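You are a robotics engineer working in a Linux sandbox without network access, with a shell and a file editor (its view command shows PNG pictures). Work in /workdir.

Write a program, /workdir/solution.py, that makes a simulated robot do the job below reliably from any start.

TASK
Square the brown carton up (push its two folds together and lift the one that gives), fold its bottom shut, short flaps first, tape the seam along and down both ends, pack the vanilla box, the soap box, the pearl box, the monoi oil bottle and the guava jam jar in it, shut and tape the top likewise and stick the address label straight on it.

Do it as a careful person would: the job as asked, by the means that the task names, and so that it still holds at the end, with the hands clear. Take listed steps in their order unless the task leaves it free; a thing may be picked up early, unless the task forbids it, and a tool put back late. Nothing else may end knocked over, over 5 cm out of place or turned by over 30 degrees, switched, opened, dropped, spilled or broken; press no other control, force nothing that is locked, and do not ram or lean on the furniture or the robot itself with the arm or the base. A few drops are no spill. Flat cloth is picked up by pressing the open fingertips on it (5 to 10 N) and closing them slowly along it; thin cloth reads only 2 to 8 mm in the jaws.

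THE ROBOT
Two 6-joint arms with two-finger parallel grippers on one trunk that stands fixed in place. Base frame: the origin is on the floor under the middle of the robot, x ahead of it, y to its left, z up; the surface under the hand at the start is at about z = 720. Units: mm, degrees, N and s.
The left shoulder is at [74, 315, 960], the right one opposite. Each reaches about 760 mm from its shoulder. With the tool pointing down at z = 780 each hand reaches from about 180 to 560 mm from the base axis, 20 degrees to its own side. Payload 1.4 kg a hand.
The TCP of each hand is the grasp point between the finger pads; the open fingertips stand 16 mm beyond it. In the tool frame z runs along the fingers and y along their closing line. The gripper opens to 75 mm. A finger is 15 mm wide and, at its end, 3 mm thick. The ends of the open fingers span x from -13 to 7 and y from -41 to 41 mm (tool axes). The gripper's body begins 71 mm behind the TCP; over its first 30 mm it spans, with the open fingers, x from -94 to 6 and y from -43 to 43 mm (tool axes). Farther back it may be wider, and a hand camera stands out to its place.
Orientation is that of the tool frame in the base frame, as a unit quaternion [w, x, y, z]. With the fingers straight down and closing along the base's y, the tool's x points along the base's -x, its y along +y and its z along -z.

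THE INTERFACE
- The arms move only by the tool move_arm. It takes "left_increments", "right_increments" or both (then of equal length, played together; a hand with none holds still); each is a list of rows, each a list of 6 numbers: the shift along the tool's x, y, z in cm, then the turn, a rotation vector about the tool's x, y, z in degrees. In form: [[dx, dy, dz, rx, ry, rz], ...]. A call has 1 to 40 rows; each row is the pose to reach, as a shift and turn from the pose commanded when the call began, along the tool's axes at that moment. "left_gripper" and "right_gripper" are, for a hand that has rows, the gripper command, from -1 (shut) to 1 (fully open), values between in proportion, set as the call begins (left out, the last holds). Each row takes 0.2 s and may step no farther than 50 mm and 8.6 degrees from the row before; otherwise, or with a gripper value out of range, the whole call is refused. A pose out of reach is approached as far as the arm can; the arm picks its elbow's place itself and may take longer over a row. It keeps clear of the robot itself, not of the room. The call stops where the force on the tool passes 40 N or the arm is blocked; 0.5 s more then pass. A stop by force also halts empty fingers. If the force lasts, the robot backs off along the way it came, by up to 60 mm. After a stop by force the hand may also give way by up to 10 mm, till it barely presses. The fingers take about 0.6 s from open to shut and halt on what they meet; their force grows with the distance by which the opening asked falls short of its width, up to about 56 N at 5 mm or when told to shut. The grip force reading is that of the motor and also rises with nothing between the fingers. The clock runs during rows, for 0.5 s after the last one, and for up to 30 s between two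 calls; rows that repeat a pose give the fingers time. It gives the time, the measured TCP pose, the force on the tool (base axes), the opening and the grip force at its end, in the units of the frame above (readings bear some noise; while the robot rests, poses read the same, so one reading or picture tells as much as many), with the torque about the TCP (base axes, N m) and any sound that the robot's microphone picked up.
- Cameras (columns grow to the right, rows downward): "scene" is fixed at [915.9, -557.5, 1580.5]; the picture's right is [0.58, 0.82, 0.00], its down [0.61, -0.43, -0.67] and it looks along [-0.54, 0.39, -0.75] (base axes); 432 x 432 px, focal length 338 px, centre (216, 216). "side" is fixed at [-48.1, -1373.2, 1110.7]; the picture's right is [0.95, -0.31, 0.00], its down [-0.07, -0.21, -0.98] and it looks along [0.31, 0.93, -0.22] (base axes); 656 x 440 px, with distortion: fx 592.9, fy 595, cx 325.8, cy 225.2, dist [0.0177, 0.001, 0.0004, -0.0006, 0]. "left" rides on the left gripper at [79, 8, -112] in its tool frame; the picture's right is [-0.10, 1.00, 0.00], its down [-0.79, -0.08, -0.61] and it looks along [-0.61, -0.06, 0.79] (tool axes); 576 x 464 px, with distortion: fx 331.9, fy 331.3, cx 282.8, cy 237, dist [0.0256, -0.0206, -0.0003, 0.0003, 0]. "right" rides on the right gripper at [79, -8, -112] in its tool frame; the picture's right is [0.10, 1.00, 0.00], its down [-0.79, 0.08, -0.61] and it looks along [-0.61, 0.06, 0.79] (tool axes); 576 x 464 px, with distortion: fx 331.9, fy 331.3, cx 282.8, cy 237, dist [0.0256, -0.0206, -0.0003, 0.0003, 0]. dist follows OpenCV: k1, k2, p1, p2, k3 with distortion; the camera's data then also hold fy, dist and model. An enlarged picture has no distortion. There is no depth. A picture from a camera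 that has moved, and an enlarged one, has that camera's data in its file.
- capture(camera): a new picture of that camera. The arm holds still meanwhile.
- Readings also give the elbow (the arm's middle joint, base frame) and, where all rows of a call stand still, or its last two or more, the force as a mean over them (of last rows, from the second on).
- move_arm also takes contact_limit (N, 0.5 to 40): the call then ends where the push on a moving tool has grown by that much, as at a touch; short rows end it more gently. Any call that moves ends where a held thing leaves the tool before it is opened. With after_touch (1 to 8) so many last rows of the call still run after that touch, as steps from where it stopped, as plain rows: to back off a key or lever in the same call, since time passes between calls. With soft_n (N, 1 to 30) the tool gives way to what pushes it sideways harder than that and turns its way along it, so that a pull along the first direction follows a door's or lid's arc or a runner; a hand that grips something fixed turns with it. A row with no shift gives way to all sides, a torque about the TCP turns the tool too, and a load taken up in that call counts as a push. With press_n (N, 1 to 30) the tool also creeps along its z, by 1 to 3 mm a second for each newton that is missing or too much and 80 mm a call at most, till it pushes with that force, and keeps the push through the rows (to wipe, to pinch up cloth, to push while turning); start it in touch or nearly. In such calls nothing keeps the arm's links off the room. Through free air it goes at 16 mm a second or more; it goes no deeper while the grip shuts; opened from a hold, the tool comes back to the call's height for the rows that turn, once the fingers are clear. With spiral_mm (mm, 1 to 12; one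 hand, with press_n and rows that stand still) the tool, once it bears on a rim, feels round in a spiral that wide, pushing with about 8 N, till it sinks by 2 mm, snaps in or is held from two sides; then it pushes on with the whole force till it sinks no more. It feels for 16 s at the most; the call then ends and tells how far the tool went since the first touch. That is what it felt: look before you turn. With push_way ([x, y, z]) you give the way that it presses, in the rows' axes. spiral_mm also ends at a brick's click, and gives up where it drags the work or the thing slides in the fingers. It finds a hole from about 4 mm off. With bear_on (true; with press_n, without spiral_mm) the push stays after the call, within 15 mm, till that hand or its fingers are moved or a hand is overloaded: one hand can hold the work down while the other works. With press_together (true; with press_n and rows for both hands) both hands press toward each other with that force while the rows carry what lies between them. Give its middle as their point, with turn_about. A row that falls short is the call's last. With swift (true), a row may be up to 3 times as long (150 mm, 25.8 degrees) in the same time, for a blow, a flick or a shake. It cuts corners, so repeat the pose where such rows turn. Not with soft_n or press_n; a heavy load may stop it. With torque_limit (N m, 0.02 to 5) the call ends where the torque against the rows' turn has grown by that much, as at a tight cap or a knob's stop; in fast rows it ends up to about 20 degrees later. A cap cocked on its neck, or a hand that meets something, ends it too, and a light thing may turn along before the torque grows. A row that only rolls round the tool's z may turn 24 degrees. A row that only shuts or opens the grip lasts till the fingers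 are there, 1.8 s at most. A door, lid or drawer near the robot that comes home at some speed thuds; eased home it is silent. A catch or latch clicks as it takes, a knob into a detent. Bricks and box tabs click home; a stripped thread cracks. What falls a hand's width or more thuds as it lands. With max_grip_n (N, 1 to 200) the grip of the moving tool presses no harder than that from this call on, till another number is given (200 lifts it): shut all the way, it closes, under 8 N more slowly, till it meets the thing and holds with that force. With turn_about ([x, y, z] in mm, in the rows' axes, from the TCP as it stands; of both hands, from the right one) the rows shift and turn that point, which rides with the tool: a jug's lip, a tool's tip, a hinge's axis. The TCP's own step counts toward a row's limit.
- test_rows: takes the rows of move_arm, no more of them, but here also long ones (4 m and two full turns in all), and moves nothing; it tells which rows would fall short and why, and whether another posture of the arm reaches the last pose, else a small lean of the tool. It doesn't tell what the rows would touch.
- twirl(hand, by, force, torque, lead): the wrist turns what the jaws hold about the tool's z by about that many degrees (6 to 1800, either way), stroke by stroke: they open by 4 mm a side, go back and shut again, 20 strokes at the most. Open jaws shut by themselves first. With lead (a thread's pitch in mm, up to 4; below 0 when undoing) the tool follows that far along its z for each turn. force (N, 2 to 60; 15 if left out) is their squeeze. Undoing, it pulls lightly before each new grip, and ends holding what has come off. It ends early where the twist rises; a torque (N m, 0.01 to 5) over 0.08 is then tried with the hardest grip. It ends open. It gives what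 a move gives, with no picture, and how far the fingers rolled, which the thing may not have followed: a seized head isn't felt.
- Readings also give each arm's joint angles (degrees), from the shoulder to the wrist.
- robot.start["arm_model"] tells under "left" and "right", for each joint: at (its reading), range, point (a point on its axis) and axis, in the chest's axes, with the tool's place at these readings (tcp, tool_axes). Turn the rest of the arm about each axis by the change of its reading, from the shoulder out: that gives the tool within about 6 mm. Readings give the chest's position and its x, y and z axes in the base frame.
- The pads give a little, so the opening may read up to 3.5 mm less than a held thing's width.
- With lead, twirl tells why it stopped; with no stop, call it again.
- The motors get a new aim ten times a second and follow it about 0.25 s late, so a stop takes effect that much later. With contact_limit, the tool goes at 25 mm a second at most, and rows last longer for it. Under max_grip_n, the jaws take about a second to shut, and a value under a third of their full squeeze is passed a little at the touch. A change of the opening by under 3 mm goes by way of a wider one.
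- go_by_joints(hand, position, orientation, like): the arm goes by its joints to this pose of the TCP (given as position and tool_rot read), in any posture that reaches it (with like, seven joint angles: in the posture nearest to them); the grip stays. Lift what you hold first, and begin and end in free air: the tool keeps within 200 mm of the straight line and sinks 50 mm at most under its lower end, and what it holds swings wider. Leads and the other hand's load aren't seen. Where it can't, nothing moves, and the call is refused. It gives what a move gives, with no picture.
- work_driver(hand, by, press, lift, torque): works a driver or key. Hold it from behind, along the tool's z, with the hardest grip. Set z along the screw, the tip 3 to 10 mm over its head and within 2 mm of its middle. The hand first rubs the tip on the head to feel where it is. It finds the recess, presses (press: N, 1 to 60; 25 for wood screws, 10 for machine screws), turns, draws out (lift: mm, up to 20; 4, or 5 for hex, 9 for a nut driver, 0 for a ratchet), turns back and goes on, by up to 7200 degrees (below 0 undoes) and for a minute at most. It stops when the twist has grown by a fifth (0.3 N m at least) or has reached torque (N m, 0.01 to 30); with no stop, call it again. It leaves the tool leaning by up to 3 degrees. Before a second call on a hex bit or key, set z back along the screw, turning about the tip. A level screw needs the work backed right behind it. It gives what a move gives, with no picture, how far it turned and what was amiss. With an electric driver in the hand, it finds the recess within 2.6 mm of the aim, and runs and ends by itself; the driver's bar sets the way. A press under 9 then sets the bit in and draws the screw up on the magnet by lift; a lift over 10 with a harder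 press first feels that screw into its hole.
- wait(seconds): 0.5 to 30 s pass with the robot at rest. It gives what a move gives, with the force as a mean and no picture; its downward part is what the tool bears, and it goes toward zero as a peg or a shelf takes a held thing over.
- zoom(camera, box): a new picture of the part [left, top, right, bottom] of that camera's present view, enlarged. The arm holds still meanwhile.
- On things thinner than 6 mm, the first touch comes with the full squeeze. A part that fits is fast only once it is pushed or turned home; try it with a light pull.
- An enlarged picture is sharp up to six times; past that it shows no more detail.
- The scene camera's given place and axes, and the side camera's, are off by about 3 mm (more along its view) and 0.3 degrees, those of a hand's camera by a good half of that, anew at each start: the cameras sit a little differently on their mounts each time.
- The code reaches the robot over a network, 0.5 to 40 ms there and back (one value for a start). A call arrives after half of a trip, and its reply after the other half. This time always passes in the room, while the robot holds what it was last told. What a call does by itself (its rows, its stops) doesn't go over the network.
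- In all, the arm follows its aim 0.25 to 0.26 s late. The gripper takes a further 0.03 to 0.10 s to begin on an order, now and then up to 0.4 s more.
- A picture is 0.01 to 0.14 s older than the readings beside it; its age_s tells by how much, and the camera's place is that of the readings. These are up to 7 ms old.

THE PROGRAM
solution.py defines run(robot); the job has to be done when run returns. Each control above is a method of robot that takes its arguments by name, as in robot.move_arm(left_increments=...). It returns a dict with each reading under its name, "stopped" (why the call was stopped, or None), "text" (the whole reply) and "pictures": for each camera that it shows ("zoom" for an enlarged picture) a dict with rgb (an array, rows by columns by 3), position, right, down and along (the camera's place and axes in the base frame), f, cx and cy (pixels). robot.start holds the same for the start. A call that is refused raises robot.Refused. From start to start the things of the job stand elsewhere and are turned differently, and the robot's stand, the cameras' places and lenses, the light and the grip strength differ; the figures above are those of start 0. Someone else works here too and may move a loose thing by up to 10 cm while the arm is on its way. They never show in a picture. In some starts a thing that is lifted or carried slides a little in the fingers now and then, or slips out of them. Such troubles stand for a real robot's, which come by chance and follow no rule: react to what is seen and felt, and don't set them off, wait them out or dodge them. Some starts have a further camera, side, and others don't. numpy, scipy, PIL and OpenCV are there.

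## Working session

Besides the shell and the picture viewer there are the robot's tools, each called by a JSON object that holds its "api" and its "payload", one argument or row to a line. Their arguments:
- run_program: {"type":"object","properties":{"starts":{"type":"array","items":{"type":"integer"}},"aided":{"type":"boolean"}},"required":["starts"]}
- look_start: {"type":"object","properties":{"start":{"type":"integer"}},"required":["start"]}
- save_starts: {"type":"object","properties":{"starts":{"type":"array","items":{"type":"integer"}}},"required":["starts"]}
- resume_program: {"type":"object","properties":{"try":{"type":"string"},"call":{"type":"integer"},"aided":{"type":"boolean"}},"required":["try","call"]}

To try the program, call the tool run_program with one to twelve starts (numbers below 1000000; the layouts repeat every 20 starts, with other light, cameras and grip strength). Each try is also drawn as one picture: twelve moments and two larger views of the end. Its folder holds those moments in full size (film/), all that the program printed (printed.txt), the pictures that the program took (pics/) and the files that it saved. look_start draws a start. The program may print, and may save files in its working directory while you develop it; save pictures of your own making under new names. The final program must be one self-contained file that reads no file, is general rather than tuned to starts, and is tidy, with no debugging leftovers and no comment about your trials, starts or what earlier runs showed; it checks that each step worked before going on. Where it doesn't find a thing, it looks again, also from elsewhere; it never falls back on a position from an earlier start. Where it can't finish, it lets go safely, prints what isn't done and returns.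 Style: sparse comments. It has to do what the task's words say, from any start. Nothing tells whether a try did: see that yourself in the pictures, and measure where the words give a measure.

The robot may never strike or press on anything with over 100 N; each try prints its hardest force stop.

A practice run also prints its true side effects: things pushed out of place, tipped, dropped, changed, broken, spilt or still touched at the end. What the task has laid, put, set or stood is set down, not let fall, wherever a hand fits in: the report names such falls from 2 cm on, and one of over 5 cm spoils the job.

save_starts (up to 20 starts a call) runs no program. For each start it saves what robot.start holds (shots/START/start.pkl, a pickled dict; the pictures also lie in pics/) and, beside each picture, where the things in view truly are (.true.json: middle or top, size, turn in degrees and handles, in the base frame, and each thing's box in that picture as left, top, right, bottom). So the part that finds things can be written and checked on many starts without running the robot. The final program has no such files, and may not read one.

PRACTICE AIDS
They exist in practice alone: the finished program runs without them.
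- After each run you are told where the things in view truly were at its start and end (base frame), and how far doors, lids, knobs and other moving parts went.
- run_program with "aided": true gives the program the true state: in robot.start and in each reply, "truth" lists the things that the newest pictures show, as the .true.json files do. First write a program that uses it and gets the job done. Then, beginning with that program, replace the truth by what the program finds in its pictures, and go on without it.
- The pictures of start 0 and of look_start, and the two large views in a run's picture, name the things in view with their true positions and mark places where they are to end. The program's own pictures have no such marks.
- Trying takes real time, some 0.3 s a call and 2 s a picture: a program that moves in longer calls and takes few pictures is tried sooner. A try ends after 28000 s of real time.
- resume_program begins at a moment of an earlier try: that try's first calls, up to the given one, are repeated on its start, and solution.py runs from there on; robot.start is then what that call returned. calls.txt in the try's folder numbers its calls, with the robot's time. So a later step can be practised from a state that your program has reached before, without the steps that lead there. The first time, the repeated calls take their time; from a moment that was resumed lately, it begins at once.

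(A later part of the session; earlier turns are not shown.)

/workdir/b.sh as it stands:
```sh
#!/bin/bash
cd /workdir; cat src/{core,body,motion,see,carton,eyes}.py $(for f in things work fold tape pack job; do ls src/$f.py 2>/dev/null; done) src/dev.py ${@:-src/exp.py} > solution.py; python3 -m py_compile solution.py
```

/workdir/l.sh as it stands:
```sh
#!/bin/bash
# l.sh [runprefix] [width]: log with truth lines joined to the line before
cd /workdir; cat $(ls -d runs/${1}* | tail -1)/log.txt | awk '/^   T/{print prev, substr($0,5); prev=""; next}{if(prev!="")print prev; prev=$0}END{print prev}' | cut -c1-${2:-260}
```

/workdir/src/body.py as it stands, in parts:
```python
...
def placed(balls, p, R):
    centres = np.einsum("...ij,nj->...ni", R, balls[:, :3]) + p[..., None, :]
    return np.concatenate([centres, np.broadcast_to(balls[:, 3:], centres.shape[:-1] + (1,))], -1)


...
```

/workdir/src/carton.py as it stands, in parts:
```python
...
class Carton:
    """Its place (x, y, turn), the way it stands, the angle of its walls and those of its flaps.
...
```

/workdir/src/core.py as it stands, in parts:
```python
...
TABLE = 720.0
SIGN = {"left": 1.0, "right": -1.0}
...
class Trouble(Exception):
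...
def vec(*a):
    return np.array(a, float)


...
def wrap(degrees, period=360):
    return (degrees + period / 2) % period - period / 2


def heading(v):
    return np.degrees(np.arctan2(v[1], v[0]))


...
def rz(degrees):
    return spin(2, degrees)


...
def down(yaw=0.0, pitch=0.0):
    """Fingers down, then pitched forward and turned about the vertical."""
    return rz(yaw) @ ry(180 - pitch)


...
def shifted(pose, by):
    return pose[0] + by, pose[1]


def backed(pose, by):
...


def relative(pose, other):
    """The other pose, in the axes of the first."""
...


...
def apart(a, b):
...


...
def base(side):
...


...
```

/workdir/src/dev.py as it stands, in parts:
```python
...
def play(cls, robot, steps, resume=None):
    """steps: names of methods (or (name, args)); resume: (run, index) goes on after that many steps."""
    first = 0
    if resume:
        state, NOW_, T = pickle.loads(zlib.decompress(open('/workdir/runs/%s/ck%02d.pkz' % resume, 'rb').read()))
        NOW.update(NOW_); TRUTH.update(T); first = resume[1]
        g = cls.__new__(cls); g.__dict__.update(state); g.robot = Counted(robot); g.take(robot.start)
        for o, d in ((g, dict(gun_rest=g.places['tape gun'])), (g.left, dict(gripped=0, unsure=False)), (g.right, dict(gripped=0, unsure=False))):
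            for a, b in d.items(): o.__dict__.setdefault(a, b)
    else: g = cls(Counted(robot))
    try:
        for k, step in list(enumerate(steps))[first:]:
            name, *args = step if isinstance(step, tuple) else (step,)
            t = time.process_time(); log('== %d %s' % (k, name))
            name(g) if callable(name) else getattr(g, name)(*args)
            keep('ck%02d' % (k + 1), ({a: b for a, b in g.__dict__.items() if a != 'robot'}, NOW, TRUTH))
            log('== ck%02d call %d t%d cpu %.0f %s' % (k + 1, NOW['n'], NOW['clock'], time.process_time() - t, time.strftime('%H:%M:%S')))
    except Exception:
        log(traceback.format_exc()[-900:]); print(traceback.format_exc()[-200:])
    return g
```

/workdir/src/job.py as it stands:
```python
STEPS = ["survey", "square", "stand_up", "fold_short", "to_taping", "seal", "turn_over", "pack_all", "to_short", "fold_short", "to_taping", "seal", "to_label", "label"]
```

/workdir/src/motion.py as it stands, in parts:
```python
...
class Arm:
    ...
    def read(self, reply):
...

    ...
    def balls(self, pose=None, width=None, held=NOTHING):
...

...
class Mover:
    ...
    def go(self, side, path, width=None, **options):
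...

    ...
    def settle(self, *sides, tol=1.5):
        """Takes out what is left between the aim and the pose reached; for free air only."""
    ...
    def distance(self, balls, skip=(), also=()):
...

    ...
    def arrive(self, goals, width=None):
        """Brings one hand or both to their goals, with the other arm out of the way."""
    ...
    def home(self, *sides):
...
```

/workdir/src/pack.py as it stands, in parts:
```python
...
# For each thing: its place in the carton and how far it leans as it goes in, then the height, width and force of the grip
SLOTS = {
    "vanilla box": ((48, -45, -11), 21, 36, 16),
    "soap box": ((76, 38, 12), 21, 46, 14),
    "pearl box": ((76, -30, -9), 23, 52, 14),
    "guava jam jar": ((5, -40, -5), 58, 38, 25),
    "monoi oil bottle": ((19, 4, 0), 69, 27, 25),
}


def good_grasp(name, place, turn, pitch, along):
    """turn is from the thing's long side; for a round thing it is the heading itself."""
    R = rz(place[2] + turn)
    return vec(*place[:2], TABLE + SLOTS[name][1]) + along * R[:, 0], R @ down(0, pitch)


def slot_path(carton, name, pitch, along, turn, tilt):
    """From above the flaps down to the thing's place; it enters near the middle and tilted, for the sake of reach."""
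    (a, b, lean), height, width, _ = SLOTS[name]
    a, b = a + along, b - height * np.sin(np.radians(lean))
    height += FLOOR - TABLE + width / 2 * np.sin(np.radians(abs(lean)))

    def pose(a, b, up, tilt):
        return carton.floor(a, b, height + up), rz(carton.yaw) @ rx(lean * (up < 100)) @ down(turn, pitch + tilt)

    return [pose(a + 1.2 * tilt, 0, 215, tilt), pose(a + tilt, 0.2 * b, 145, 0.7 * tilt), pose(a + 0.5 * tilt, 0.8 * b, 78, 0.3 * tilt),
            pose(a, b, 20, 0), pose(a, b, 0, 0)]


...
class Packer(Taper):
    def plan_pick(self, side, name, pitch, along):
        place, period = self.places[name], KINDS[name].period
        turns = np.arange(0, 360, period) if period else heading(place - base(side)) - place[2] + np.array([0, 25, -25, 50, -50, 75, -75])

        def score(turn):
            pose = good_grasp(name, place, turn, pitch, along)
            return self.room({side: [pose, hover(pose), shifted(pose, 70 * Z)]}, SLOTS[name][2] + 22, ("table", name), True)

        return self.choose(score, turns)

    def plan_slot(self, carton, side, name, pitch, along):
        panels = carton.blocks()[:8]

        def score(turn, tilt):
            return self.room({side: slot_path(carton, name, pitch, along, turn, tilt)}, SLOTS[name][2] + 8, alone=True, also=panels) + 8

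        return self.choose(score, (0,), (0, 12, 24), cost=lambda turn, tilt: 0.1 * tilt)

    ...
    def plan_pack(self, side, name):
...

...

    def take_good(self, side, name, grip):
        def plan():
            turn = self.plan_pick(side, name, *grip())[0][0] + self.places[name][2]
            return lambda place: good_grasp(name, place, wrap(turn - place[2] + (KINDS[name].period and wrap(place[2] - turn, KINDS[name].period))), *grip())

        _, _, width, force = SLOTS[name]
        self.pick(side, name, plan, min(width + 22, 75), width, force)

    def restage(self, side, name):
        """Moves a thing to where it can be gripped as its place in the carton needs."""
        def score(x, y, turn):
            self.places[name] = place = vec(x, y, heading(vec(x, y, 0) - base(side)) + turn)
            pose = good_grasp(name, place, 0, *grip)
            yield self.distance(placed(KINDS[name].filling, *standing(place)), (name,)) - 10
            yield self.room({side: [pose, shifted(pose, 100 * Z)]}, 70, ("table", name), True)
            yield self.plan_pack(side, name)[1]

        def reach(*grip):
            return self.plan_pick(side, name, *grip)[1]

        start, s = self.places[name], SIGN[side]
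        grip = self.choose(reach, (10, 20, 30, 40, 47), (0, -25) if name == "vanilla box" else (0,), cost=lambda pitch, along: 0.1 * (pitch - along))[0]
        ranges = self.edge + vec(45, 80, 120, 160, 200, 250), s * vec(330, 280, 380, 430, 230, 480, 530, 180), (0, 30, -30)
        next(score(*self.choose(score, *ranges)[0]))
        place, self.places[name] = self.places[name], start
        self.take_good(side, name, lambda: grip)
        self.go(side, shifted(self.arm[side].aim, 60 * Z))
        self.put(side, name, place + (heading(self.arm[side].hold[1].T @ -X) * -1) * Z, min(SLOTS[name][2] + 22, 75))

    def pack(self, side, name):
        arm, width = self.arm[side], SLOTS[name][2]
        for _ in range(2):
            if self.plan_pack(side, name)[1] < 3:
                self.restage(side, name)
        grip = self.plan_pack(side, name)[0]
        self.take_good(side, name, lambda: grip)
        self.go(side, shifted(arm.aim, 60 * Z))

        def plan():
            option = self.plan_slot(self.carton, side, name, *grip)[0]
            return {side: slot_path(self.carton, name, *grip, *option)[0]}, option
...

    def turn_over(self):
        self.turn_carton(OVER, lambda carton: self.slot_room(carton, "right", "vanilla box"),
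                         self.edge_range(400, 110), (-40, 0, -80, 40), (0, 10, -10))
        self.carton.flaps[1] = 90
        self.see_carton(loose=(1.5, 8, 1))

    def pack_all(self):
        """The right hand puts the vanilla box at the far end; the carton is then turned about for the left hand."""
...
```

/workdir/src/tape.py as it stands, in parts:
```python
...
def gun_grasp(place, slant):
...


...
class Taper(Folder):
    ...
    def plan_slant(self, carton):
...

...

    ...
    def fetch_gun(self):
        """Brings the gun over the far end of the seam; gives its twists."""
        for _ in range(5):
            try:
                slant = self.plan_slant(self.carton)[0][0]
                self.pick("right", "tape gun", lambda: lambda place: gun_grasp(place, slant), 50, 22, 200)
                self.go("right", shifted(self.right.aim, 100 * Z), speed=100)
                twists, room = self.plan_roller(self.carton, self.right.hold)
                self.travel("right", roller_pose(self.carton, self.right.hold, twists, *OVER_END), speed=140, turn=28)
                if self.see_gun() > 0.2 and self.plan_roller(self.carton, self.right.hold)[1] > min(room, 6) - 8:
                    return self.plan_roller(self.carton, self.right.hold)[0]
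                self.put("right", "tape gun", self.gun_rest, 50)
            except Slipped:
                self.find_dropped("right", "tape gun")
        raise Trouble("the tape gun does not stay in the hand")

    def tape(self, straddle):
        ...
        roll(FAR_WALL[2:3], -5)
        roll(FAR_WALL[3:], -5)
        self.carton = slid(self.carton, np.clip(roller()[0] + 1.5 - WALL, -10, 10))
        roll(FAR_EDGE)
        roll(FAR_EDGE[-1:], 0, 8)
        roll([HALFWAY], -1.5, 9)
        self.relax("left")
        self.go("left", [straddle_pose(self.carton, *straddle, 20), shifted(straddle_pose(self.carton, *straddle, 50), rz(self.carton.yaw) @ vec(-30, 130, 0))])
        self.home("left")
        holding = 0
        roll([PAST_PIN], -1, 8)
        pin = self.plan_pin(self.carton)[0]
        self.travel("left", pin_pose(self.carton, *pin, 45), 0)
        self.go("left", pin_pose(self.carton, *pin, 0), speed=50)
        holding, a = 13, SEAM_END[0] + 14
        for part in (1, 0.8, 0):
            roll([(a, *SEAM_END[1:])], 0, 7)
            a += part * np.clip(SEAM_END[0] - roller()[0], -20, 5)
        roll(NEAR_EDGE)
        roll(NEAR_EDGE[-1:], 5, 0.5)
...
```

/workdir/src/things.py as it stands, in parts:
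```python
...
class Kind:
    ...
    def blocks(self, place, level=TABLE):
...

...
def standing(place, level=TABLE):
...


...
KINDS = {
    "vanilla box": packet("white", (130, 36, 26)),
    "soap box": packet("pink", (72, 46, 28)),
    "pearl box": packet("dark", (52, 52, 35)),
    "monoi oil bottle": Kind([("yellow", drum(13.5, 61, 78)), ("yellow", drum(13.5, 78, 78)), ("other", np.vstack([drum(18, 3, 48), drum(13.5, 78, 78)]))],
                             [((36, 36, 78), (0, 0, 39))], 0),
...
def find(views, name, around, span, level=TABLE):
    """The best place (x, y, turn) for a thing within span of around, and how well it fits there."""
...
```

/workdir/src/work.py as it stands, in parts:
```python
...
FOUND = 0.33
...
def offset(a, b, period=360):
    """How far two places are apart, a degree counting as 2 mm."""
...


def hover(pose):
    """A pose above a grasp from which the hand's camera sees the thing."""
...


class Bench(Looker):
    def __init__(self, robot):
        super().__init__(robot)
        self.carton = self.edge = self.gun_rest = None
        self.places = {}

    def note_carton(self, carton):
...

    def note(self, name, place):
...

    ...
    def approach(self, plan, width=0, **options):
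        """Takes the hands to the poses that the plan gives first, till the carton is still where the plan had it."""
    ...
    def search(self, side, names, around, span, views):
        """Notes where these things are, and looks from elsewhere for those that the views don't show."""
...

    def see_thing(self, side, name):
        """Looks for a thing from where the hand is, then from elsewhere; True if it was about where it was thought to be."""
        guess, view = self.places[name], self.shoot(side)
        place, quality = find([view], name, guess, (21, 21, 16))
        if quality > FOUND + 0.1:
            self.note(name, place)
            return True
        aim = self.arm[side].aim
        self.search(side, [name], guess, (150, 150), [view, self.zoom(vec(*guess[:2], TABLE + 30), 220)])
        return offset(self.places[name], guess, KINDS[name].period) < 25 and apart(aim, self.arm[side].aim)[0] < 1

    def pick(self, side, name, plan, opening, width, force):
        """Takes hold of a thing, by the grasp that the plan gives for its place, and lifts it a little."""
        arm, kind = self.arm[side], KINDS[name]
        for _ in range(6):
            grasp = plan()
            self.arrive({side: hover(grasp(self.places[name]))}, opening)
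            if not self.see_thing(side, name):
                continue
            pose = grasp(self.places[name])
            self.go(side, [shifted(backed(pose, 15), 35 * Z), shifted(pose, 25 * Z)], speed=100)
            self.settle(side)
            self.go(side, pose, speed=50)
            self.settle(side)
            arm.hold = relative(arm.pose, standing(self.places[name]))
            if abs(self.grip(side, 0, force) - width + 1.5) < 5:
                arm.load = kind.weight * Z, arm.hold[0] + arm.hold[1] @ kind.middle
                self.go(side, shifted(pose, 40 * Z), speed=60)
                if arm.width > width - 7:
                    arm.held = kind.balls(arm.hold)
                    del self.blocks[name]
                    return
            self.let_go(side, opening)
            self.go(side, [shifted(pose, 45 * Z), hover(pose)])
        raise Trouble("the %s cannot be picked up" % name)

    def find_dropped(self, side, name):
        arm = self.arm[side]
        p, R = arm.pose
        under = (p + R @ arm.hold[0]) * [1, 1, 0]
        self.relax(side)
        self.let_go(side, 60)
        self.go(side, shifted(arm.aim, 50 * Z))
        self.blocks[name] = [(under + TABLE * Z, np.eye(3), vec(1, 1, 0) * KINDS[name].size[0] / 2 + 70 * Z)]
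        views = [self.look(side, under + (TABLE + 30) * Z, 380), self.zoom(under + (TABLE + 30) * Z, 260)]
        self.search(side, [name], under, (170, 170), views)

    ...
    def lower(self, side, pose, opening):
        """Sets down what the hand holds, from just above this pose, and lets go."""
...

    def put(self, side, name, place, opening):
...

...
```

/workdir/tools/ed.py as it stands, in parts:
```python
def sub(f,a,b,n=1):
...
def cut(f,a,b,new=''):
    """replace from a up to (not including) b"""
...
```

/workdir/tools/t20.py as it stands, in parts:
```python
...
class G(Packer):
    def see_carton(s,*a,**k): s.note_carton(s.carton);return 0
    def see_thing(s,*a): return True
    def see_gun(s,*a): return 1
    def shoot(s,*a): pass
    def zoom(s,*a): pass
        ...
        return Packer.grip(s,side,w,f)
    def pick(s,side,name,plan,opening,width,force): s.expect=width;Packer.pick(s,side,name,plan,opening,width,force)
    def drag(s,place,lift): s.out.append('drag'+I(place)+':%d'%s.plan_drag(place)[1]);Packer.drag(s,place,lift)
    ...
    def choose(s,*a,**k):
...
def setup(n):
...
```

```bash
cd /workdir && cat tools/ed.py && python3 - <<'E'
exec(open('tools/ed.py').read())
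cut('work','    def see_thing','    def find_dropped','''    def see_thing(self, side, name):
        """Looks for a thing from where the hand is, then from elsewhere; True if it was about where it was thought to be."""
        guess, period, aim, view = self.places[name], KINDS[name].period, self.arm[side].aim, self.shoot(side)
        place, quality = find([view], name, guess, (21, 21, 16))
        if quality < FOUND + 0.1:
            self.search(side, [name], guess, (150, 150), [view, self.zoom(vec(*guess[:2], TABLE + 30), 220)])
            place = self.places[name]
        self.note(name, vec(*place[:2], guess[2] + (period and wrap(place[2] - guess[2], period))))
        return offset(place, guess, period) < 30 and apart(aim, self.arm[side].aim)[0] < 1

    def pick(self, side, name, grasp, opening, width, force):
        """Tries to take hold of a thing, by the grasp for its place, and to lift it a little."""
        arm, kind = self.arm[side], KINDS[name]
        self.arrive({side: hover(grasp(self.places[name]))}, opening)
        if not self.see_thing(side, name):
            return False
        place = self.places[name]
        pose = grasp(place)
        self.go(side, [shifted(backed(pose, 15), 35 * Z), shifted(pose, 25 * Z)], speed=100)
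        self.settle(side)
        self.go(side, pose, speed=50)
        self.settle(side)
        arm.hold = relative(arm.pose, standing(place + wrap(heading(arm.pose[1][:, 1]) - place[2], 90) * Z))
        if abs(self.grip(side, 0, force) - width + 1.5) > 5:
            self.grip(side, opening)
            self.go(side, [shifted(pose, 45 * Z), hover(pose)])
            return False
        arm.load, arm.held = (kind.weight * Z, arm.hold[0] + arm.hold[1] @ kind.middle), kind.balls(arm.hold)
        del self.blocks[name]
        self.go(side, shifted(pose, 40 * Z), speed=60)
        self.go(side, shifted(pose, 100 * Z), speed=100)
        return True

''')
sub('tape','''        for _ in range(5):
            try:
                slant = self.plan_slant(self.carton)[0][0]
                self.pick("right", "tape gun", lambda: lambda place: gun_grasp(place, slant), 50, 22, 200)
                self.go("right", shifted(self.right.aim, 100 * Z), speed=100)
''','''        for _ in range(8):
            try:
                slant = self.plan_slant(self.carton)[0][0]
                if not self.pick("right", "tape gun", lambda place: gun_grasp(place, slant), 50, 22, 200):
                    if not self.gun_fell:
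                        self.gun_rest = self.places["tape gun"]
                    continue
''')
sub('tape','''            except Slipped:
                self.find_dropped("right", "tape gun")
        raise''','''            except Slipped:
                self.gun_fell = True
                self.find_dropped("right", "tape gun")
        raise''')
sub('tape','''                self.home("left")
                self.find_dropped("right", "tape gun")
''','''                self.home("left")
                self.gun_fell = True
                self.find_dropped("right", "tape gun")
''')
sub('work','''        self.places = {}
''','''        self.places, self.gun_fell = {}, False
''')
sub('dev',"dict(gun_rest=g.places['tape gun'])","dict(gun_rest=g.places['tape gun'], gun_fell=False)")
cut('pack','SLOTS = {','def slot_path','''SLOTS = {
    "vanilla box": ((48, -45, -11), 21, 36, 20),
    "soap box": ((78, 40, 12), 21, 46, 20),
    "pearl box": ((78, -30, -9), 23, 52, 20),
    "monoi oil bottle": ((-2, -45, -4), 69, 27, 30),
    "guava jam jar": ((17, -2, 0), 58, 38, 30),
}


def good_grasp(name, place, pitch, along, skew=0):
    return vec(*place[:2], TABLE + SLOTS[name][1]) + along * rz(place[2]) @ X, down(place[2] + skew, pitch)


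def opening(name, skew=0):
    return 75 if skew else min(SLOTS[name][2] + 24, 75)


''')
cut('pack','    def plan_pick','    def plan_slot','''    def plan_pick(self, side, name, *grip):
        """The heading from which the thing is best gripped so, and the room that leaves."""
        def score(yaw):
            pose = good_grasp(name, vec(*place[:2], yaw), *grip)
            return self.room({side: [pose, hover(pose), shifted(pose, 70 * Z)]}, opening(name, *grip[2:]), ("table", name), True)

        place, period = self.places[name], KINDS[name].period
        return self.choose(score, place[2] + np.arange(0, 360, period) if period else heading(place - base(side)) + vec(0, 25, -25, 50, -50, 75, -75))

''')
cut('pack','    def take_good','    def turn_over','''    def take_good(self, side, name, grip):
        self.places[name][2] = self.plan_pick(side, name, *grip)[0][0]
        return self.pick(side, name, lambda place: good_grasp(name, place, *grip), opening(name, *grip[2:]), *SLOTS[name][2:])

    def restage(self, side, name):
        """Moves a thing to where it can be gripped as its place in the carton needs; closing jaws turn what lies askew."""
        def score(x, y, turn):
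            self.places[name] = place = vec(x, y, heading(vec(x, y, 0) - base(side)) + turn)
            pose = good_grasp(name, place, *grip[:2])
            yield self.distance(placed(KINDS[name].filling, *standing(place)), (name,)) - 10
            yield self.room({side: [pose, shifted(pose, 100 * Z)]}, 70, ("table", name), True)
            yield self.plan_pack(side, name)[1]

        start, long = self.places[name], KINDS[name].size[0] > 100
        grip = self.choose(lambda *grip: self.plan_pick(side, name, *grip)[1], (10, 20, 30, 40, 47), (0, -25, 25, -45)[:4 * long or 1], (0, -15, 15, -30, 30)[:5 * long or 1],
                           cost=lambda pitch, along, skew: 0.1 * (pitch + abs(along) + 2 * abs(skew)))[0]
        next(score(*self.choose(score, self.edge + vec(45, 80, 120, 160, 200, 250), SIGN[side] * vec(330, 280, 380, 430, 230, 480, 530, 180), (0, 30, -30))[0]))
        place, self.places[name] = self.places[name], start
        if self.take_good(side, name, grip):
            self.put(side, name, place, opening(name))
            return True

    def stow(self, side, name, grip):
        def plan():
            option = self.plan_slot(self.carton, side, name, *grip)[0]
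            return {side: slot_path(self.carton, name, *grip, *option)[0]}, option

        option = self.approach(plan, None)
        path = slot_path(self.carton, name, *grip, *option)
        self.go(side, path[0])
        self.settle(side)
        self.go(side, path[1:4], speed=80)
        self.lower(side, path[4], SLOTS[name][2] + 8)
        self.go(side, path[3::-1], speed=100)
        self.shoot(side)

    def pack(self, side, name):
        staged = 0
        for _ in range(10):
            grip, room = self.plan_pack(side, name)
            try:
                if room < 3 - 4 * staged:
                    staged += bool(self.restage(side, name))
                elif self.take_good(side, name, grip):
                    return self.stow(side, name, grip)
            except Slipped:
                self.find_dropped(side, name)
        raise Trouble("the %s is not packed" % name)

''')
E
sed -i 's/def pick(s,side,name,plan,opening,width,force): s.expect=width;Packer.pick/def pick(s,side,name,plan,opening,width,force): s.expect=width;return Packer.pick/; s/def restage(s,\*a): Packer.restage(s,\*a);s.out.append(.restage .+a\[1\]\[:4\]+I(s.places\[a\[1\]\]))/&;return True/' tools/t20.py; grep -n "def pick\|def restage" tools/t20.py
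export OMP_NUM_THREADS=1; (timeout 550 python3 tools/t20.py '[0,4,7]' v > view/t20a.txt 2>&1 &) ; timeout 550 python3 tools/t20.py '[10,1,2]' > view/t20b.txt 2>&1; sleep 20; grep -h '^#\|pack_all\|Error\|line' view/t20a.txt view/t20b.txt | cut -c1-900
```

```text
def sub(f,a,b,n=1):
    f='/workdir/src/'+f+'.py';s=open(f).read(); assert a in s,(f,a); open(f,'w').write(s.replace(a,b,n))
def cut(f,a,b,new=''):
    """replace from a up to (not including) b"""
    f='/workdir/src/'+f+'.py';s=open(f).read(); i=s.index(a); j=s.index(b,i+1) if b else len(s); open(f,'w').write(s[:i]+new+s[j:])
15:    def pick(s,side,name,plan,opening,width,force): s.expect=width;return Packer.pick(s,side,name,plan,opening,width,force)
18:    def restage(s,*a): Packer.restage(s,*a);s.out.append('restage '+a[1][:4]+I(s.places[a[1]]));return True
# 0 edge 223 405,35,0 ?tape420,-377,9 0.37
  File "/workdir/tools/t20.py", line 51, in <module>
  File "tape.py", line 267, in seal
  File "tape.py", line 254, in taped
  File "tape.py", line 53, in tape_share
AttributeError: 'NoneType' object has no attribute 'p'
# 10 edge 319 505,35,0 ?tape526,-364,11 0.50
  File "/workdir/tools/t20.py", line 51, in <module>
  File "tape.py", line 267, in seal
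  File "tape.py", line 254, in taped
  File "tape.py", line 53, in tape_share
AttributeError: 'NoneType' object has no attribute 'p'
```

```bash
cd /workdir && sed -i 's/    def see_gun(s,\*a): return 1/&\n    def taped(s): s.home();return True/' tools/t20.py && cat > tools/t22.py <<'E'
"""offline packing only"""
import sys;L=eval(sys.argv[1]);__name__='x';exec(open('tools/t20.py').read())
for n in L:
    g=setup(n);t=time.time();c=Carton((max(400,g.edge+110),-40,0),'upright',90.);c.flaps[1]=90;g.note_carton(c);g.out=[]
    try: g.pack_all()
    except Trouble as e: g.out.append('TROUBLE '+str(e))
    print('#',n,'edge %d'%g.edge,'cpu%d t%d'%(time.time()-t,g.robot.t),*g.out,flush=True)
E
export OMP_NUM_THREADS=1; (timeout 550 python3 tools/t22.py '[0]' v > view/t20a.txt 2>&1 ; timeout 500 python3 tools/t22.py '[4,7]' >> view/t20a.txt 2>&1 ) & timeout 550 python3 tools/t22.py '[10,1,2]' > view/t20b.txt 2>&1; wait; cat view/t20a.txt view/t20b.txt | cut -c1-900
```

```text
# 0 edge 223 cpu6 t173 bring(403,-100,30):13 pack(30,0):13 pick(359):63 slot(0,0):13 bring(403,100,-30):11 step_toward(0,0,0):62 drag(r,0,180,30,0):62 drag402,30,-105:62 step_toward(1,0,0):34 drag(l,0,0,30,0):79 drag403,100,-30:79 pack(40,-14):6 pick(-39):6 slot(0,0):5 pack(40,-6):15 pick(306):35 slot(0,0):15 pack(4,0):11 pick(54):19 slot(0,12):11 pack(4,0):13 pick(17):43 slot(0,12):13
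# 4 edge 324 cpu7 t213 pack(46,0):-81 restage vani369,-330,-6 drag459,10,-105:38 drag484,60,-30:65 pack(34,-6):3 pick(-88):3 slot(0,0):4 pack(4,0):-4 restage mono369,330,6
# 7 edge 318 cpu10 t214 pack(46,12):-85 restage(30,-25,30):-5 pick(-101):-5 REACH pick r 0 REACH pick r -5 REACH travel r 0 restage vani363,-330,-6 drag433,30,-105:43 drag438,100,-30:71 pack(34,-6):-5 restage pear363,480,31
# 10 edge 319 cpu7 t215 pack(46,12):-49 restage vani364,-330,-6 drag434,30,-100:42 drag439,100,-20:80 pack(40,-14):-19 restage soap364,430,23 pack(-2,0):4 pick(41):4
# 1 edge 176 cpu6 t166 drag395,-10,-100:62
# 2 edge 224 cpu8 t180 drag402,30,-105:62 drag404,100,-30:79
```

```bash
cd /workdir && cat > src/exp.py <<'E'
def run(robot):
    g=play(Packer,robot,[None]*8+STEPS[7:],resume=("054_start0",8))
E
./b.sh
```

```text
(no output)
```

{"api": "resume_program", "payload": {
  "try": "054_start0",
  "call": 234,
  "aided": true
}}

```text
start 0: the program ran to its end; ended at 554 s after 98 calls; force stops 3, the hardest at 45 N; side effects: none; picture: runs/055_start0/film.png
truly, at the start (base frame, mm): brown carton middle [405.0, 35.0, 722.0], turned -90.0 degrees; vanilla box middle [488.0, -574.0, 733.0], turned 179.0 degrees; brown carton inside top [355.0, 35.0, 808.0], turned -90.0 degrees; soap box middle [349.0, 301.0, 734.0], turned -39.0 degrees; pearl box middle [313.0, 402.0, 737.0], turned 36.0 degrees; monoi oil bottle middle [242.0, 315.0, 759.0], turned 64.0 degrees; guava jam jar middle [444.0, 419.0, 753.0], turned -56.0 degrees; address label middle [565.0, 295.0, 795.0], turned -90.0 degrees; brown carton back bottom flap middle [306.0, -135.0, 732.0], turned to 0.0 degrees (shut 90.0, open 0.0); brown carton front bottom flap middle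 [306.0, 35.0, 722.0], turned to 0.0 degrees (shut 90.0, open 0.0); brown carton right bottom flap middle [310.0, -170.0, 725.0], turned to -0.0 degrees (shut 90.0, open 0.0); brown carton left bottom flap middle [310.0, 70.0, 729.0], turned to 0.0 degrees (shut 90.0, open 0.0); brown carton back wall middle [405.0, -135.0, 732.0], turned to 178.0 degrees (shut 90.0, open 0.0); brown carton right wall middle [405.0, -170.0, 725.0], turned to 2.0 degrees (shut 90.0, open 0.0); brown carton left wall middle [405.0, 70.0, 729.0], turned to 2.0 degrees (shut 90.0, open 0.0); brown carton back top flap middle [504.0, -135.0, 732.0], turned to 0.0 degrees (shut 90.0, open 0.0)
truly, at the end (base frame, mm): brown carton middle [443.0, -31.0, 861.0], turned 156.0 degrees; vanilla box middle [438.0, -95.0, 931.0], turned 156.0 degrees; brown carton inside top [407.0, -110.0, 911.0], turned 156.0 degrees; soap box middle [349.0, 301.0, 734.0], turned -39.0 degrees; pearl box middle [313.0, 402.0, 737.0], turned 36.0 degrees; monoi oil bottle middle [242.0, 315.0, 759.0], turned 64.0 degrees; guava jam jar middle [444.0, 419.0, 753.0], turned -56.0 degrees; address label middle [565.0, 295.0, 795.0], turned -90.0 degrees; brown carton front bottom flap middle [425.0, -70.0, 917.0], turned to 90.3 degrees (shut 90.0, open 0.0); brown carton left bottom flap middle [478.0, -141.0, 912.0], turned to 91.1 degrees (shut 90.0, open 0.0); brown carton right bottom flap middle [334.0, -78.0, 913.0], turned to 90.6 degrees (shut 90.0, open 0.0); brown carton back bottom flap middle [387.0, -149.0, 917.0], turned to 89.9 degrees (shut 90.0, open 0.0); brown carton right wall middle [295.0, -60.0, 861.0], turned to 89.0 degrees (shut 90.0, open 0.0); brown carton left wall middle [517.0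, -160.0, 861.0], turned to 89.0 degrees (shut 90.0, open 0.0); brown carton front top flap middle [441.0, -34.0, 763.0], turned to 4.8 degrees (shut 90.0, open 0.0); brown carton back wall middle [369.0, -188.0, 861.0], turned to 91.0 degrees (shut 90.0, open 0.0)
truly, parts that move: brown carton back bottom flap turns from 90 (shut) to 0 (open) degrees: 0 at the start, 0 to 90.7 on the way, 89.9 at the end; brown carton front bottom flap turns from 90 (shut) to 0 (open) degrees: 0 at the start, 0 to 90.3 on the way, 90.3 at the end; brown carton right bottom flap turns from 90 (shut) to 0 (open) degrees: -0 at the start, -0 to 99.4 on the way, 90.6 at the end; brown carton left bottom flap turns from 90 (shut) to 0 (open) degrees: 0 at the start, 0 to 95.8 on the way, 91.1 at the end; brown carton back wall turns from 90 (shut) to 0 (open) degrees: 178 at the start, 87.9 to 178 on the way, 91 at the end; brown carton right wall turns from 90 (shut) to 0 (open) degrees: 2 at the start, 2 to 92.1 on the way, 89 at the end; brown carton left wall turns from 90 (shut) to 0 (open) degrees: 2 at the start, 2 to 92.1 on the way, 89 at the end; brown carton back top flap turns from 90 (shut) to 0 (open) degrees: 0 at the start, -1.5 to 1.5 on the way, -1.5 at the end
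^^^^^^^^^^^^^^^^^^^^^^^^^^^^^^^^^^^^^^^
  File "solution.py", line 1729, in bring
    raise Trouble("the carton cannot be brought to its place")
sol.Trouble: the carton cannot be brought to its place
```

```bash
cd /workdir && grep '==' runs/054_start0/log.txt; wc -l runs/054_start0/calls.txt; sed -n '1,3p;215,240p' runs/054_start0/calls.txt | cut -c1-150; ./l.sh 055 200 | grep -v 'fit_carton\|settle' | head -40
```

```text
== 6 <function tape_ at 0x7f63f4505120>
== ck07 call 218 t403 cpu 5 22:06:24
== 7 turn_over
== ck08 call 234 t434 cpu 2 22:07:26
== 8 pack_all
245 runs/054_start0/calls.txt
1 1.5 s move_arm
2 4.2 s move_arm
3 4.2 s zoom
215 399.2 s zoom
216 403.5 s move_arm
217 403.5 s capture
218 403.6 s zoom
219 409.9 s move_arm
220 413.4 s move_arm
221 413.4 s zoom
222 413.5 s capture
223 413.6 s capture
224 415.4 s move_arm
225 416.1 s move_arm
226 416.9 s move_arm
227 418.0 s move_arm
228 419.3 s move_arm
229 420.9 s move_arm
230 425.5 s move_arm
231 431.5 s move_arm
232 433.1 s move_arm
233 434.9 s move_arm
234 434.9 s zoom
235 441.6 s move_arm
236 441.6 s capture
237 443.1 s move_arm
238 443.9 s move_arm
239 444.6 s move_arm
240 445.7 s move_arm
== 8 pack_all
  choose pack_all/bring ['403', '-100', '30'] 14
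  choose pack_all/pack/plan_pack ['30', '0'] 14
  choose pack_all/pack/take_good/plan_pick ['-2'] 63
m235 t441 /pack/take_good/pick/arrive/travel r e-1,-1,2 F-3,2,1 w60 blue=445,-372,749,10,0 brow=341,-58,861,160,90
  find vanilla box [ 489.9 -578.8   -1.1] 0.66 v[60]
m237 t442 pack_all/pack/take_good/pick r e-2,-1,2 F-3,3,0 w60 
m239 t444 pack_all/pack/take_good/pick r e1,2,-1 F-1,1,2 w60 
m242 t449 pack_all/pack/take_good/pick r e2,-1,-3 F1,0,-2 w35 vani=488,-575,769,179,0
m243 t450 pack_all/pack/take_good/pick r e1,-1,-3 F0,1,-3 w35 vani=487,-575,829,179,0
  choose /pack/stow/approach/plan/plan_slot ['0', '0'] 12
m244 t455 l/pack/stow/approach/arrive/travel r e-1,2,3 F0,0,0 w35 vani=433,-34,963,-179,1
  SAW v62 upright [ 300.4 -133.6  -19.7] w92 -4,-6,2,5 90,90,90,90 off 132 
  choose /pack/stow/approach/plan/plan_slot ['0', '0'] 13
m247 t458 l/pack/stow/approach/arrive/travel r e1,2,-1 F0,2,1 w35 vani=340,-146,959,160,0
  SAW v64 upright [ 299.9 -133.3  -19.4] w92 -1,-7,2,4 90,90,90,90 off 1 
m250 t459 pack_all/pack/stow r e1,1,-1 F2,1,0 w35 
  ! 463.0 ['stopped in row 12 (right hand): the force on the tool passed its limit at 40 N (the readings are from after the stop); the commanded pose is now the measured on']
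m252 t463 pack_all/pack/stow r e0,0,0 F2,0,2 w35 brow=428,-52,861,159,90 ftf=3 lbf=93 rbf=96 vani=421,-145,933,158,4
  ! 468.2 ['stopped in row 22 (right hand): the force on the tool passed its limit at 42 N (the readings are from after the stop); the commanded pose is now the measured on']
m253 t468 pack_all/pack/stow/lower r e0,0,0 F-1,-1,5 w35 brow=439,-31,860,158,89 ftf=12 lbf=96 rbf=99 vani=430,-125,936,158,15
  ! 472.2 ['stopped in row 10 (right hand): the force on the tool passed its limit at 45 N (the readings are from after the stop); the commanded pose is now the measured on']
m255 t472 pack_all/pack/stow r e0,0,0 F0,-1,5 w44 brow=452,-20,861,157,90 ftf=5 rbf=98 vani=444,-104,932,160,0
  choose pack_all/bring ['403', '100', '-30'] 11
  choose pack_all/bring/step_toward ['0', '30', '0'] 18
  choose bring/drag/approach/plan/plan_drag ['right', '0', '180', '30', '0'] 67
m257 t479 ing/drag/approach/plan/home/travel l e1,2,-1 F0,-2,-2 w0 lbf=94 rbf=95
m258 t481 /bring/drag/approach/arrive/travel r e-8,-6,-15 F-2,-2,-2 w50 brow=445,-17,861,156,90 btf=-2 lbf=91 rbf=92 vani=437,-94,932,157,0
  SAW v67 upright [ 403.9  -95.2 -203.9] w91 0,5,2,-12 90,90,90,90 off 111 
  choose bring/drag/approach/plan/plan_drag ['right', '0', '180', '30', '0'] 53
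m261 t484 /bring/drag/approach/arrive/travel r e-10,-5,-24 F-5,-4,-2 w50 
  SAW v69 upright [ 408.8  -97.8 -204. ] w91 0,2,-1,-9 90,90,90,90 off 6 
m264 t486 pack_all/bring/drag r e-13,-3,-15 F0,4,7 w50 
m267 t488 pack_all/bring/drag r e5,11,31 F0,3,14 w50 brow=450,-5,860,156,89 ftf=12 vani=442,-82,930,157,0
m270 t495 pack_all/bring/drag r e3,1,-1 F-4,-4,-2 w50 brow=444,-21,861,156,90 ftf=5 vani=437,-95,931,156,0
  SAW v71 upright [ 408.2 -101.6 -204.1] w92 0,2,-2,-4 90,90,90,90 off 4 
  choose pack_all/bring/step_toward ['0', '0', '0'] 55
  choose bring/drag/approach/plan/plan_drag ['right', '0', '180', '30', '0'] 55
m273 t496 /bring/drag/approach/arrive/travel r e-7,-7,-24 F-3,-3,-2 w50 
  SAW v73 upright [ 408.2 -101.4 -204. ] w92 0,3,-2,-2 90,90,90,90 off 0 
```

```bash
cd /workdir && ./l.sh 054 200 | grep -v 'fit_carton\|settle' | sed -n '/== ck07/,/== 8/p'; sed -n '165,175p;205,236p' runs/055_start0/calls.txt | tr '\n' ';'; echo;  sed -n '165,175p;205,236p' runs/054_start0/calls.txt | tr '\n' ';'
```

```text
== ck07 call 218 t403 cpu 5 22:06:24
== 7 turn_over
  choose urn_over/turn_carton/approach/plan ['393', '-40', '0'] 14
m219 t409 turn_carton/approach/arrive/travel r e1,0,2 F-2,0,1 w0 
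m220 t413 turn_carton/approach/arrive/travel l e-1,1,-1 F1,0,1 w0 
  SAW v58 legs [429.6 -90.7   4.9] w93 83,104,83,93 0,4,-4,1 off 0 
m224 t415 turn_over/turn_carton/follow l e0,0,0 F-1,1,1 w0 r e-4,2,-2 F-2,1,0 w0 
m227 t418 turn_over/turn_carton/follow l e1,2,2 F-1,2,2 w0 r e1,-4,-2 F0,-3,1 w0 
m228 t419 turn_over/turn_carton/follow l e1,-1,4 F-1,12,1 w0 r e-1,0,-1 F1,-10,-2 w0 
m229 t420 turn_over/turn_carton/follow l e-9,0,-13 F-1,7,-4 w0 r e0,2,1 F1,-7,-2 w0 brow=420,-1,893,-172,83
m230 t425 turn_over/turn_carton/follow l e-1,-1,-2 F-3,10,0 w0 r e-3,0,-1 F0,-11,0 w0 brow=418,22,908,1,90
m231 t431 turn_over/turn_carton/follow l e-1,1,0 F0,12,0 w0 r e1,-6,-4 F0,-12,1 w0 brow=386,46,798,1,92
m232 t433 turn_over/turn_carton/follow l e-2,2,0 F-2,13,2 w0 r e0,-5,3 F-2,-13,2 w0 brow=388,46,777,1,90
m233 t434 turn_over/turn_carton/follow l e-1,-1,-2 F-1,-2,-2 w0 r e0,-2,-1 F0,0,-2 w0 
  SAW v59 upright [391.3 -37.1   1.4] w88 -2,-2,5,1 90,90,90,90 off 3 
== ck08 call 234 t434 cpu 2 22:07:26
== 8 pack_all
165 313.1 s move_arm;166 314.3 s move_arm;167 315.4 s move_arm;168 315.4 s zoom;169 315.4 s capture;170 317.3 s wait;171 318.3 s move_arm;172 318.3 s capture;173 320.1 s move_arm;174 320.8 s move_arm;175 321.9 s move_arm;205 378.9 s move_arm;206 386.2 s move_arm;207 387.5 s move_arm;208 388.3 s move_arm;209 389.8 s move_arm;210 391.3 s move_arm;211 393.0 s move_arm;212 393.8 s go_by_joints;213 395.5 s move_arm;214 399.3 s move_arm;215 399.3 s zoom;216 403.5 s move_arm;217 403.5 s capture;218 403.5 s zoom;219 409.9 s move_arm;220 413.4 s move_arm;221 413.4 s zoom;222 413.5 s capture;223 413.6 s capture;224 415.2 s move_arm;225 415.9 s move_arm;226 416.7 s move_arm;227 417.9 s move_arm;228 419.2 s move_arm;229 420.7 s move_arm;230 425.4 s move_arm;231 431.4 s move_arm;232 432.9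 s move_arm;233 434.7 s move_arm;234 434.7 s zoom;235 441.1 s move_arm;236 441.1 s capture;
165 313.1 s move_arm;166 314.3 s move_arm;167 315.4 s move_arm;168 315.4 s zoom;169 315.4 s capture;170 317.3 s wait;171 318.3 s move_arm;172 318.3 s capture;173 320.1 s move_arm;174 320.8 s move_arm;175 321.9 s move_arm;205 378.6 s move_arm;206 385.9 s move_arm;207 387.2 s move_arm;208 388.0 s move_arm;209 389.5 s move_arm;210 391.3 s move_arm;211 393.0 s move_arm;212 393.7 s go_by_joints;213 395.5 s move_arm;214 399.2 s move_arm;215 399.2 s zoom;216 403.5 s move_arm;217 403.5 s capture;218 403.6 s zoom;219 409.9 s move_arm;220 413.4 s move_arm;221 413.4 s zoom;222 413.5 s capture;223 413.6 s capture;224 415.4 s move_arm;225 416.1 s move_arm;226 416.9 s move_arm;227 418.0 s move_arm;228 419.3 s move_arm;229 420.9 s move_arm;230 425.5 s move_arm;231 431.5 s move_arm;232 433.1 s move_arm;233 434.9 s move_arm;234 434.9 s zoom;235 441.6 s move_arm;236 441.6 s capture;
```

View /workdir/runs/055_start0/film.png

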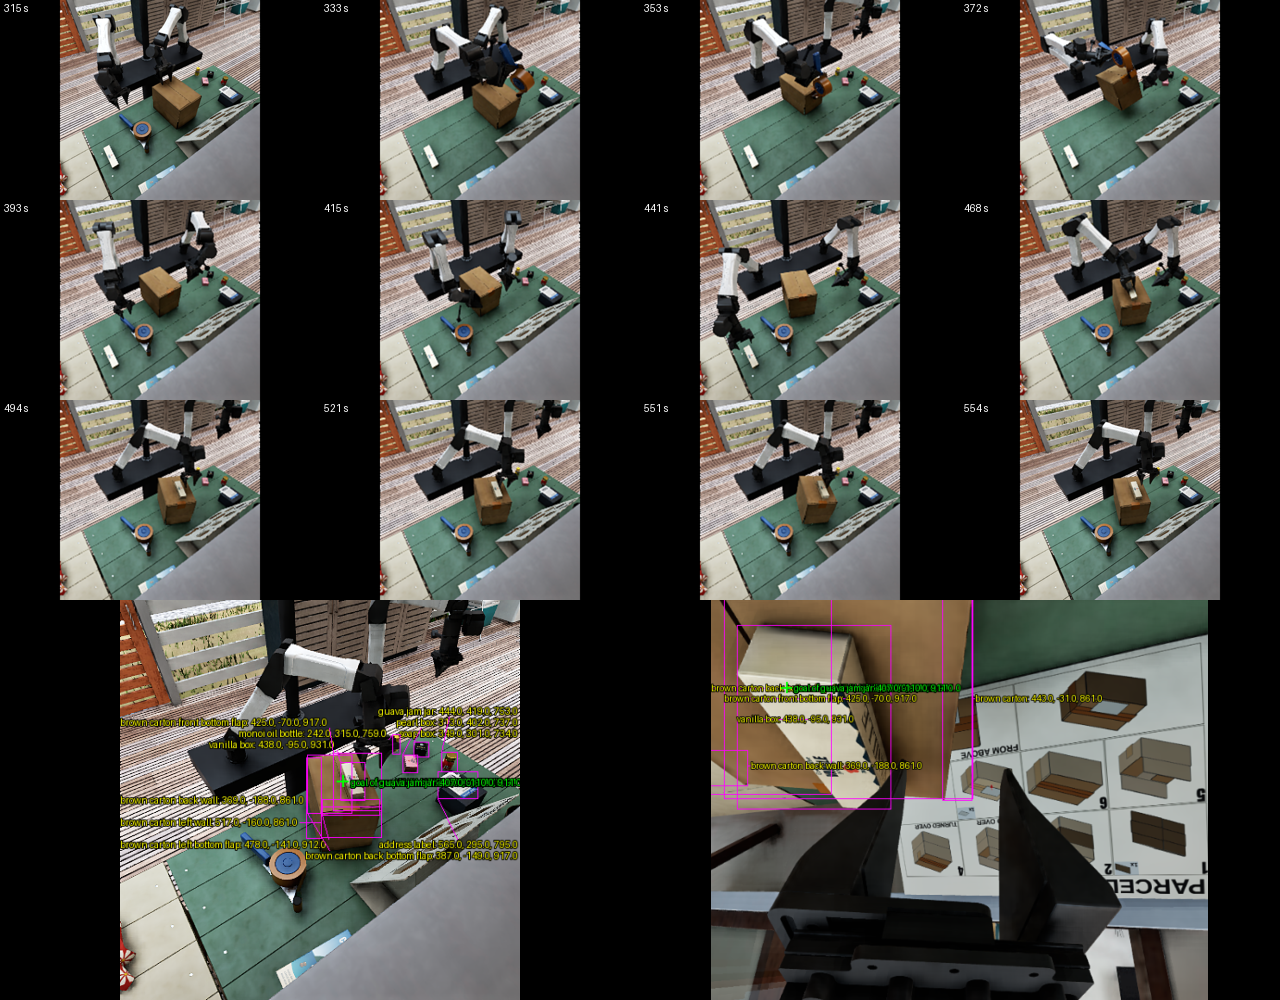

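```bash
cd /workdir && paste runs/054_start0/calls.txt runs/055_start0/calls.txt | sed -n '176,206p' | awk '{print $1,$2,$6,$4}' | tr '\n' ';'; echo; ./l.sh 054 190 | grep -v 'fit_carton\|settle' | sed -n '/see_gun/,/== ck07/p'; ls runs/055_start0/film | head -20
```

```text
176 322.7 322.7 move_arm;177 324.2 324.2 move_arm;178 325.5 325.5 move_arm;179 327.1 327.1 move_arm;180 332.8 332.8 move_arm;181 332.8 332.8 capture;182 332.9 332.9 zoom;183 335.2 335.2 move_arm;184 335.9 335.9 move_arm;185 336.6 337.0 move_arm;186 339.2 339.6 move_arm;187 340.3 340.7 move_arm;188 341.9 342.2 move_arm;189 344.4 344.8 move_arm;190 345.6 345.9 move_arm;191 347.3 347.7 move_arm;192 349.4 349.8 move_arm;193 352.5 352.8 move_arm;194 356.1 356.4 move_arm;195 359.9 360.2 move_arm;196 361.4 361.7 move_arm;197 363.6 363.9 move_arm;198 364.7 365.0 move_arm;199 365.7 366.0 move_arm;200 368.6 368.9 move_arm;201 369.8 370.1 move_arm;202 371.5 371.8 move_arm;203 373.9 374.2 move_arm;204 377.3 377.6 move_arm;205 378.6 378.9 move_arm;206 385.9 386.2 move_arm;
  see_gun 0.43
  choose tape_/tape/fetch_gun/plan_roller [(0, 0)] 20
  choose tape_/tape/fetch_gun/plan_roller [(-5, 0)] 15
  choose tape_/tape/fetch_gun/plan_roller [(0, 0)] 20
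  choose tape_/tape/fetch_gun/plan_roller [(-5, 0)] 15
m183 t335 tape_/tape/roll blue=580,-76,1093,-1,90
m186 t339 tape_/tape/roll blue=586,-73,1019,-2,89
  ! 340.3 ['heard: rip']
m187 t340 tape_/tape/roll 
  ! 341.9 ['heard: rip']
m188 t341 tape_/tape/roll blue=574,-76,1053,-2,89 brow=427,-3,864,-175,90
m189 t344 tape_/tape/roll blue=521,-78,1079,0,90 brow=430,-3,861,-175,90
  ! 345.6 ['heard: rip']
m190 t345 tape_/tape/roll 
  ! 347.3 ['heard: rip']
m191 t347 tape_/tape/roll blue=464,-82,1080,2,90
m192 t349 tape_/tape l e0,-3,2 F0,-2,1 w58 
m193 t352 tape_/tape/home/travel l e1,-2,1 F-2,-2,-2 w58 
  ! 356.1 ['heard: rip, rip, rip']
m194 t356 tape_/tape/roll blue=333,-96,1076,4,90
  choose e/plan_pin/plan_beside/plan_roller [(0, 0)] 22
  choose e/plan_pin/plan_beside/plan_roller [(-5, 7)] 30
  choose tape_/tape/plan_pin/plan_beside ['-90', '46'] 4
m195 t359 tape_/tape/travel l e0,-1,2 F-1,1,0 w0 
m196 t361 tape_/tape l e0,-2,-1 F2,0,1 w0 
  ! 363.6 ['heard: rip']
m197 t363 tape_/tape/roll blue=294,-102,1074,3,89
m198 t364 tape_/tape/roll blue=276,-104,1074,3,89
m199 t365 tape_/tape/roll 
m200 t368 tape_/tape/roll blue=223,-108,1036,5,90
  ! 369.8 ['heard: rip']
m201 t369 tape_/tape/roll blue=226,-107,1035,5,90
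  ! 371.5 ['heard: rip']
m202 t371 tape_/tape/roll blue=219,-109,992,3,90
  ! 373.9 ['heard: rip, snap']
m203 t373 tape_/tape/roll blue=268,-103,1014,3,89
m204 t377 tape_/tape/roll blue=237,-105,1100,4,89
m205 t378 tape_/tape l e-4,-5,6 F-3,2,0 w0 
m206 t385 tape_/tape/put/arrive/travel r e-2,0,-1 F-1,2,-3 w21 blue=426,-369,842,10,4
m207 t387 tape_/tape/put r e0,-1,1 F1,0,-2 w21 blue=428,-369,765,10,4
m209 t389 tape_/tape/put/lower r e7,-2,4 F-1,0,3 w21 blue=435,-371,750,10,1
  ! 391.3 ["right hand out of reach, approached as far as the arm can: row 1 (row 1: the arm can't take that pose from this posture; short by 0.0 mm and 3.0 degrees)"]
m211 t393 tape_/tape/put r e-4,3,-2 F2,-1,-2 w50 
m213 t395 tape_/taped/home/travel r e-1,2,1 F-1,2,-3 w50 
m214 t399 tape_/taped/home/travel l e-1,0,-1 F2,1,1 w0 btf=0
  SAW v53 legs [429.6 -90.5   4.7] w93 83,104,85,93 0,3,-5,0 off 2 
m216 t403 tape_/taped/look/arrive/travel r e1,2,2 F2,1,2 w74 
  tape_share (-1, np.float64(1.0))
  tape_share (0, np.float64(0.84))
  tape_share (1, np.float64(1.0))
True
== ck07 call 218 t403 cpu 5 22:06:24
00_315s.png
01_333s.png
02_353s.png
03_372s.png
04_393s.png
05_415s.png
06_441s.png
07_468s.png
08_494s.png
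09_521s.png
10_551s.png
11_554s.png
```

```bash
cd /workdir && python3 - <<'E'
import cv2,glob,numpy as np
fs=sorted(glob.glob('runs/055_start0/film/*.png'))[1:5]
ims=[cv2.resize(cv2.imread(f)[90:290,110:330],None,fx=2.6,fy=2.6,interpolation=cv2.INTER_CUBIC) for f in fs]
cv2.imwrite('view/a.png',np.vstack([np.hstack(ims[:2]),np.hstack(ims[2:])]))
E
ls runs/055_start0 | head -50 | tr '\n' ' '; head -c 1500 runs/055_start0/printed.txt
```

```text
calls.txt film film.png log.txt pics printed.txt solution.py v060.pkz v061.pkz v062.pkz v063.pkz v064.pkz v065.pkz v066.pkz v067.pkz v068.pkz v069.pkz v070.pkz v071.pkz v072.pkz v073.pkz v074.pkz v075.pkz v076.pkz v077.pkz v078.pkz v079.pkz v080.pkz v081.pkz v082.pkz v083.pkz v084.pkz v085.pkz v086.pkz v087.pkz v088.pkz v089.pkz v090.pkz v091.pkz ^^^^^^^^^^^^^^^^^^^^^^^^^^^^^^^^^^^^^^^
  File "solution.py", line 1729, in bring
    raise Trouble("the carton cannot be brought to its place")
sol.Trouble: the carton cannot be brought to its place
```

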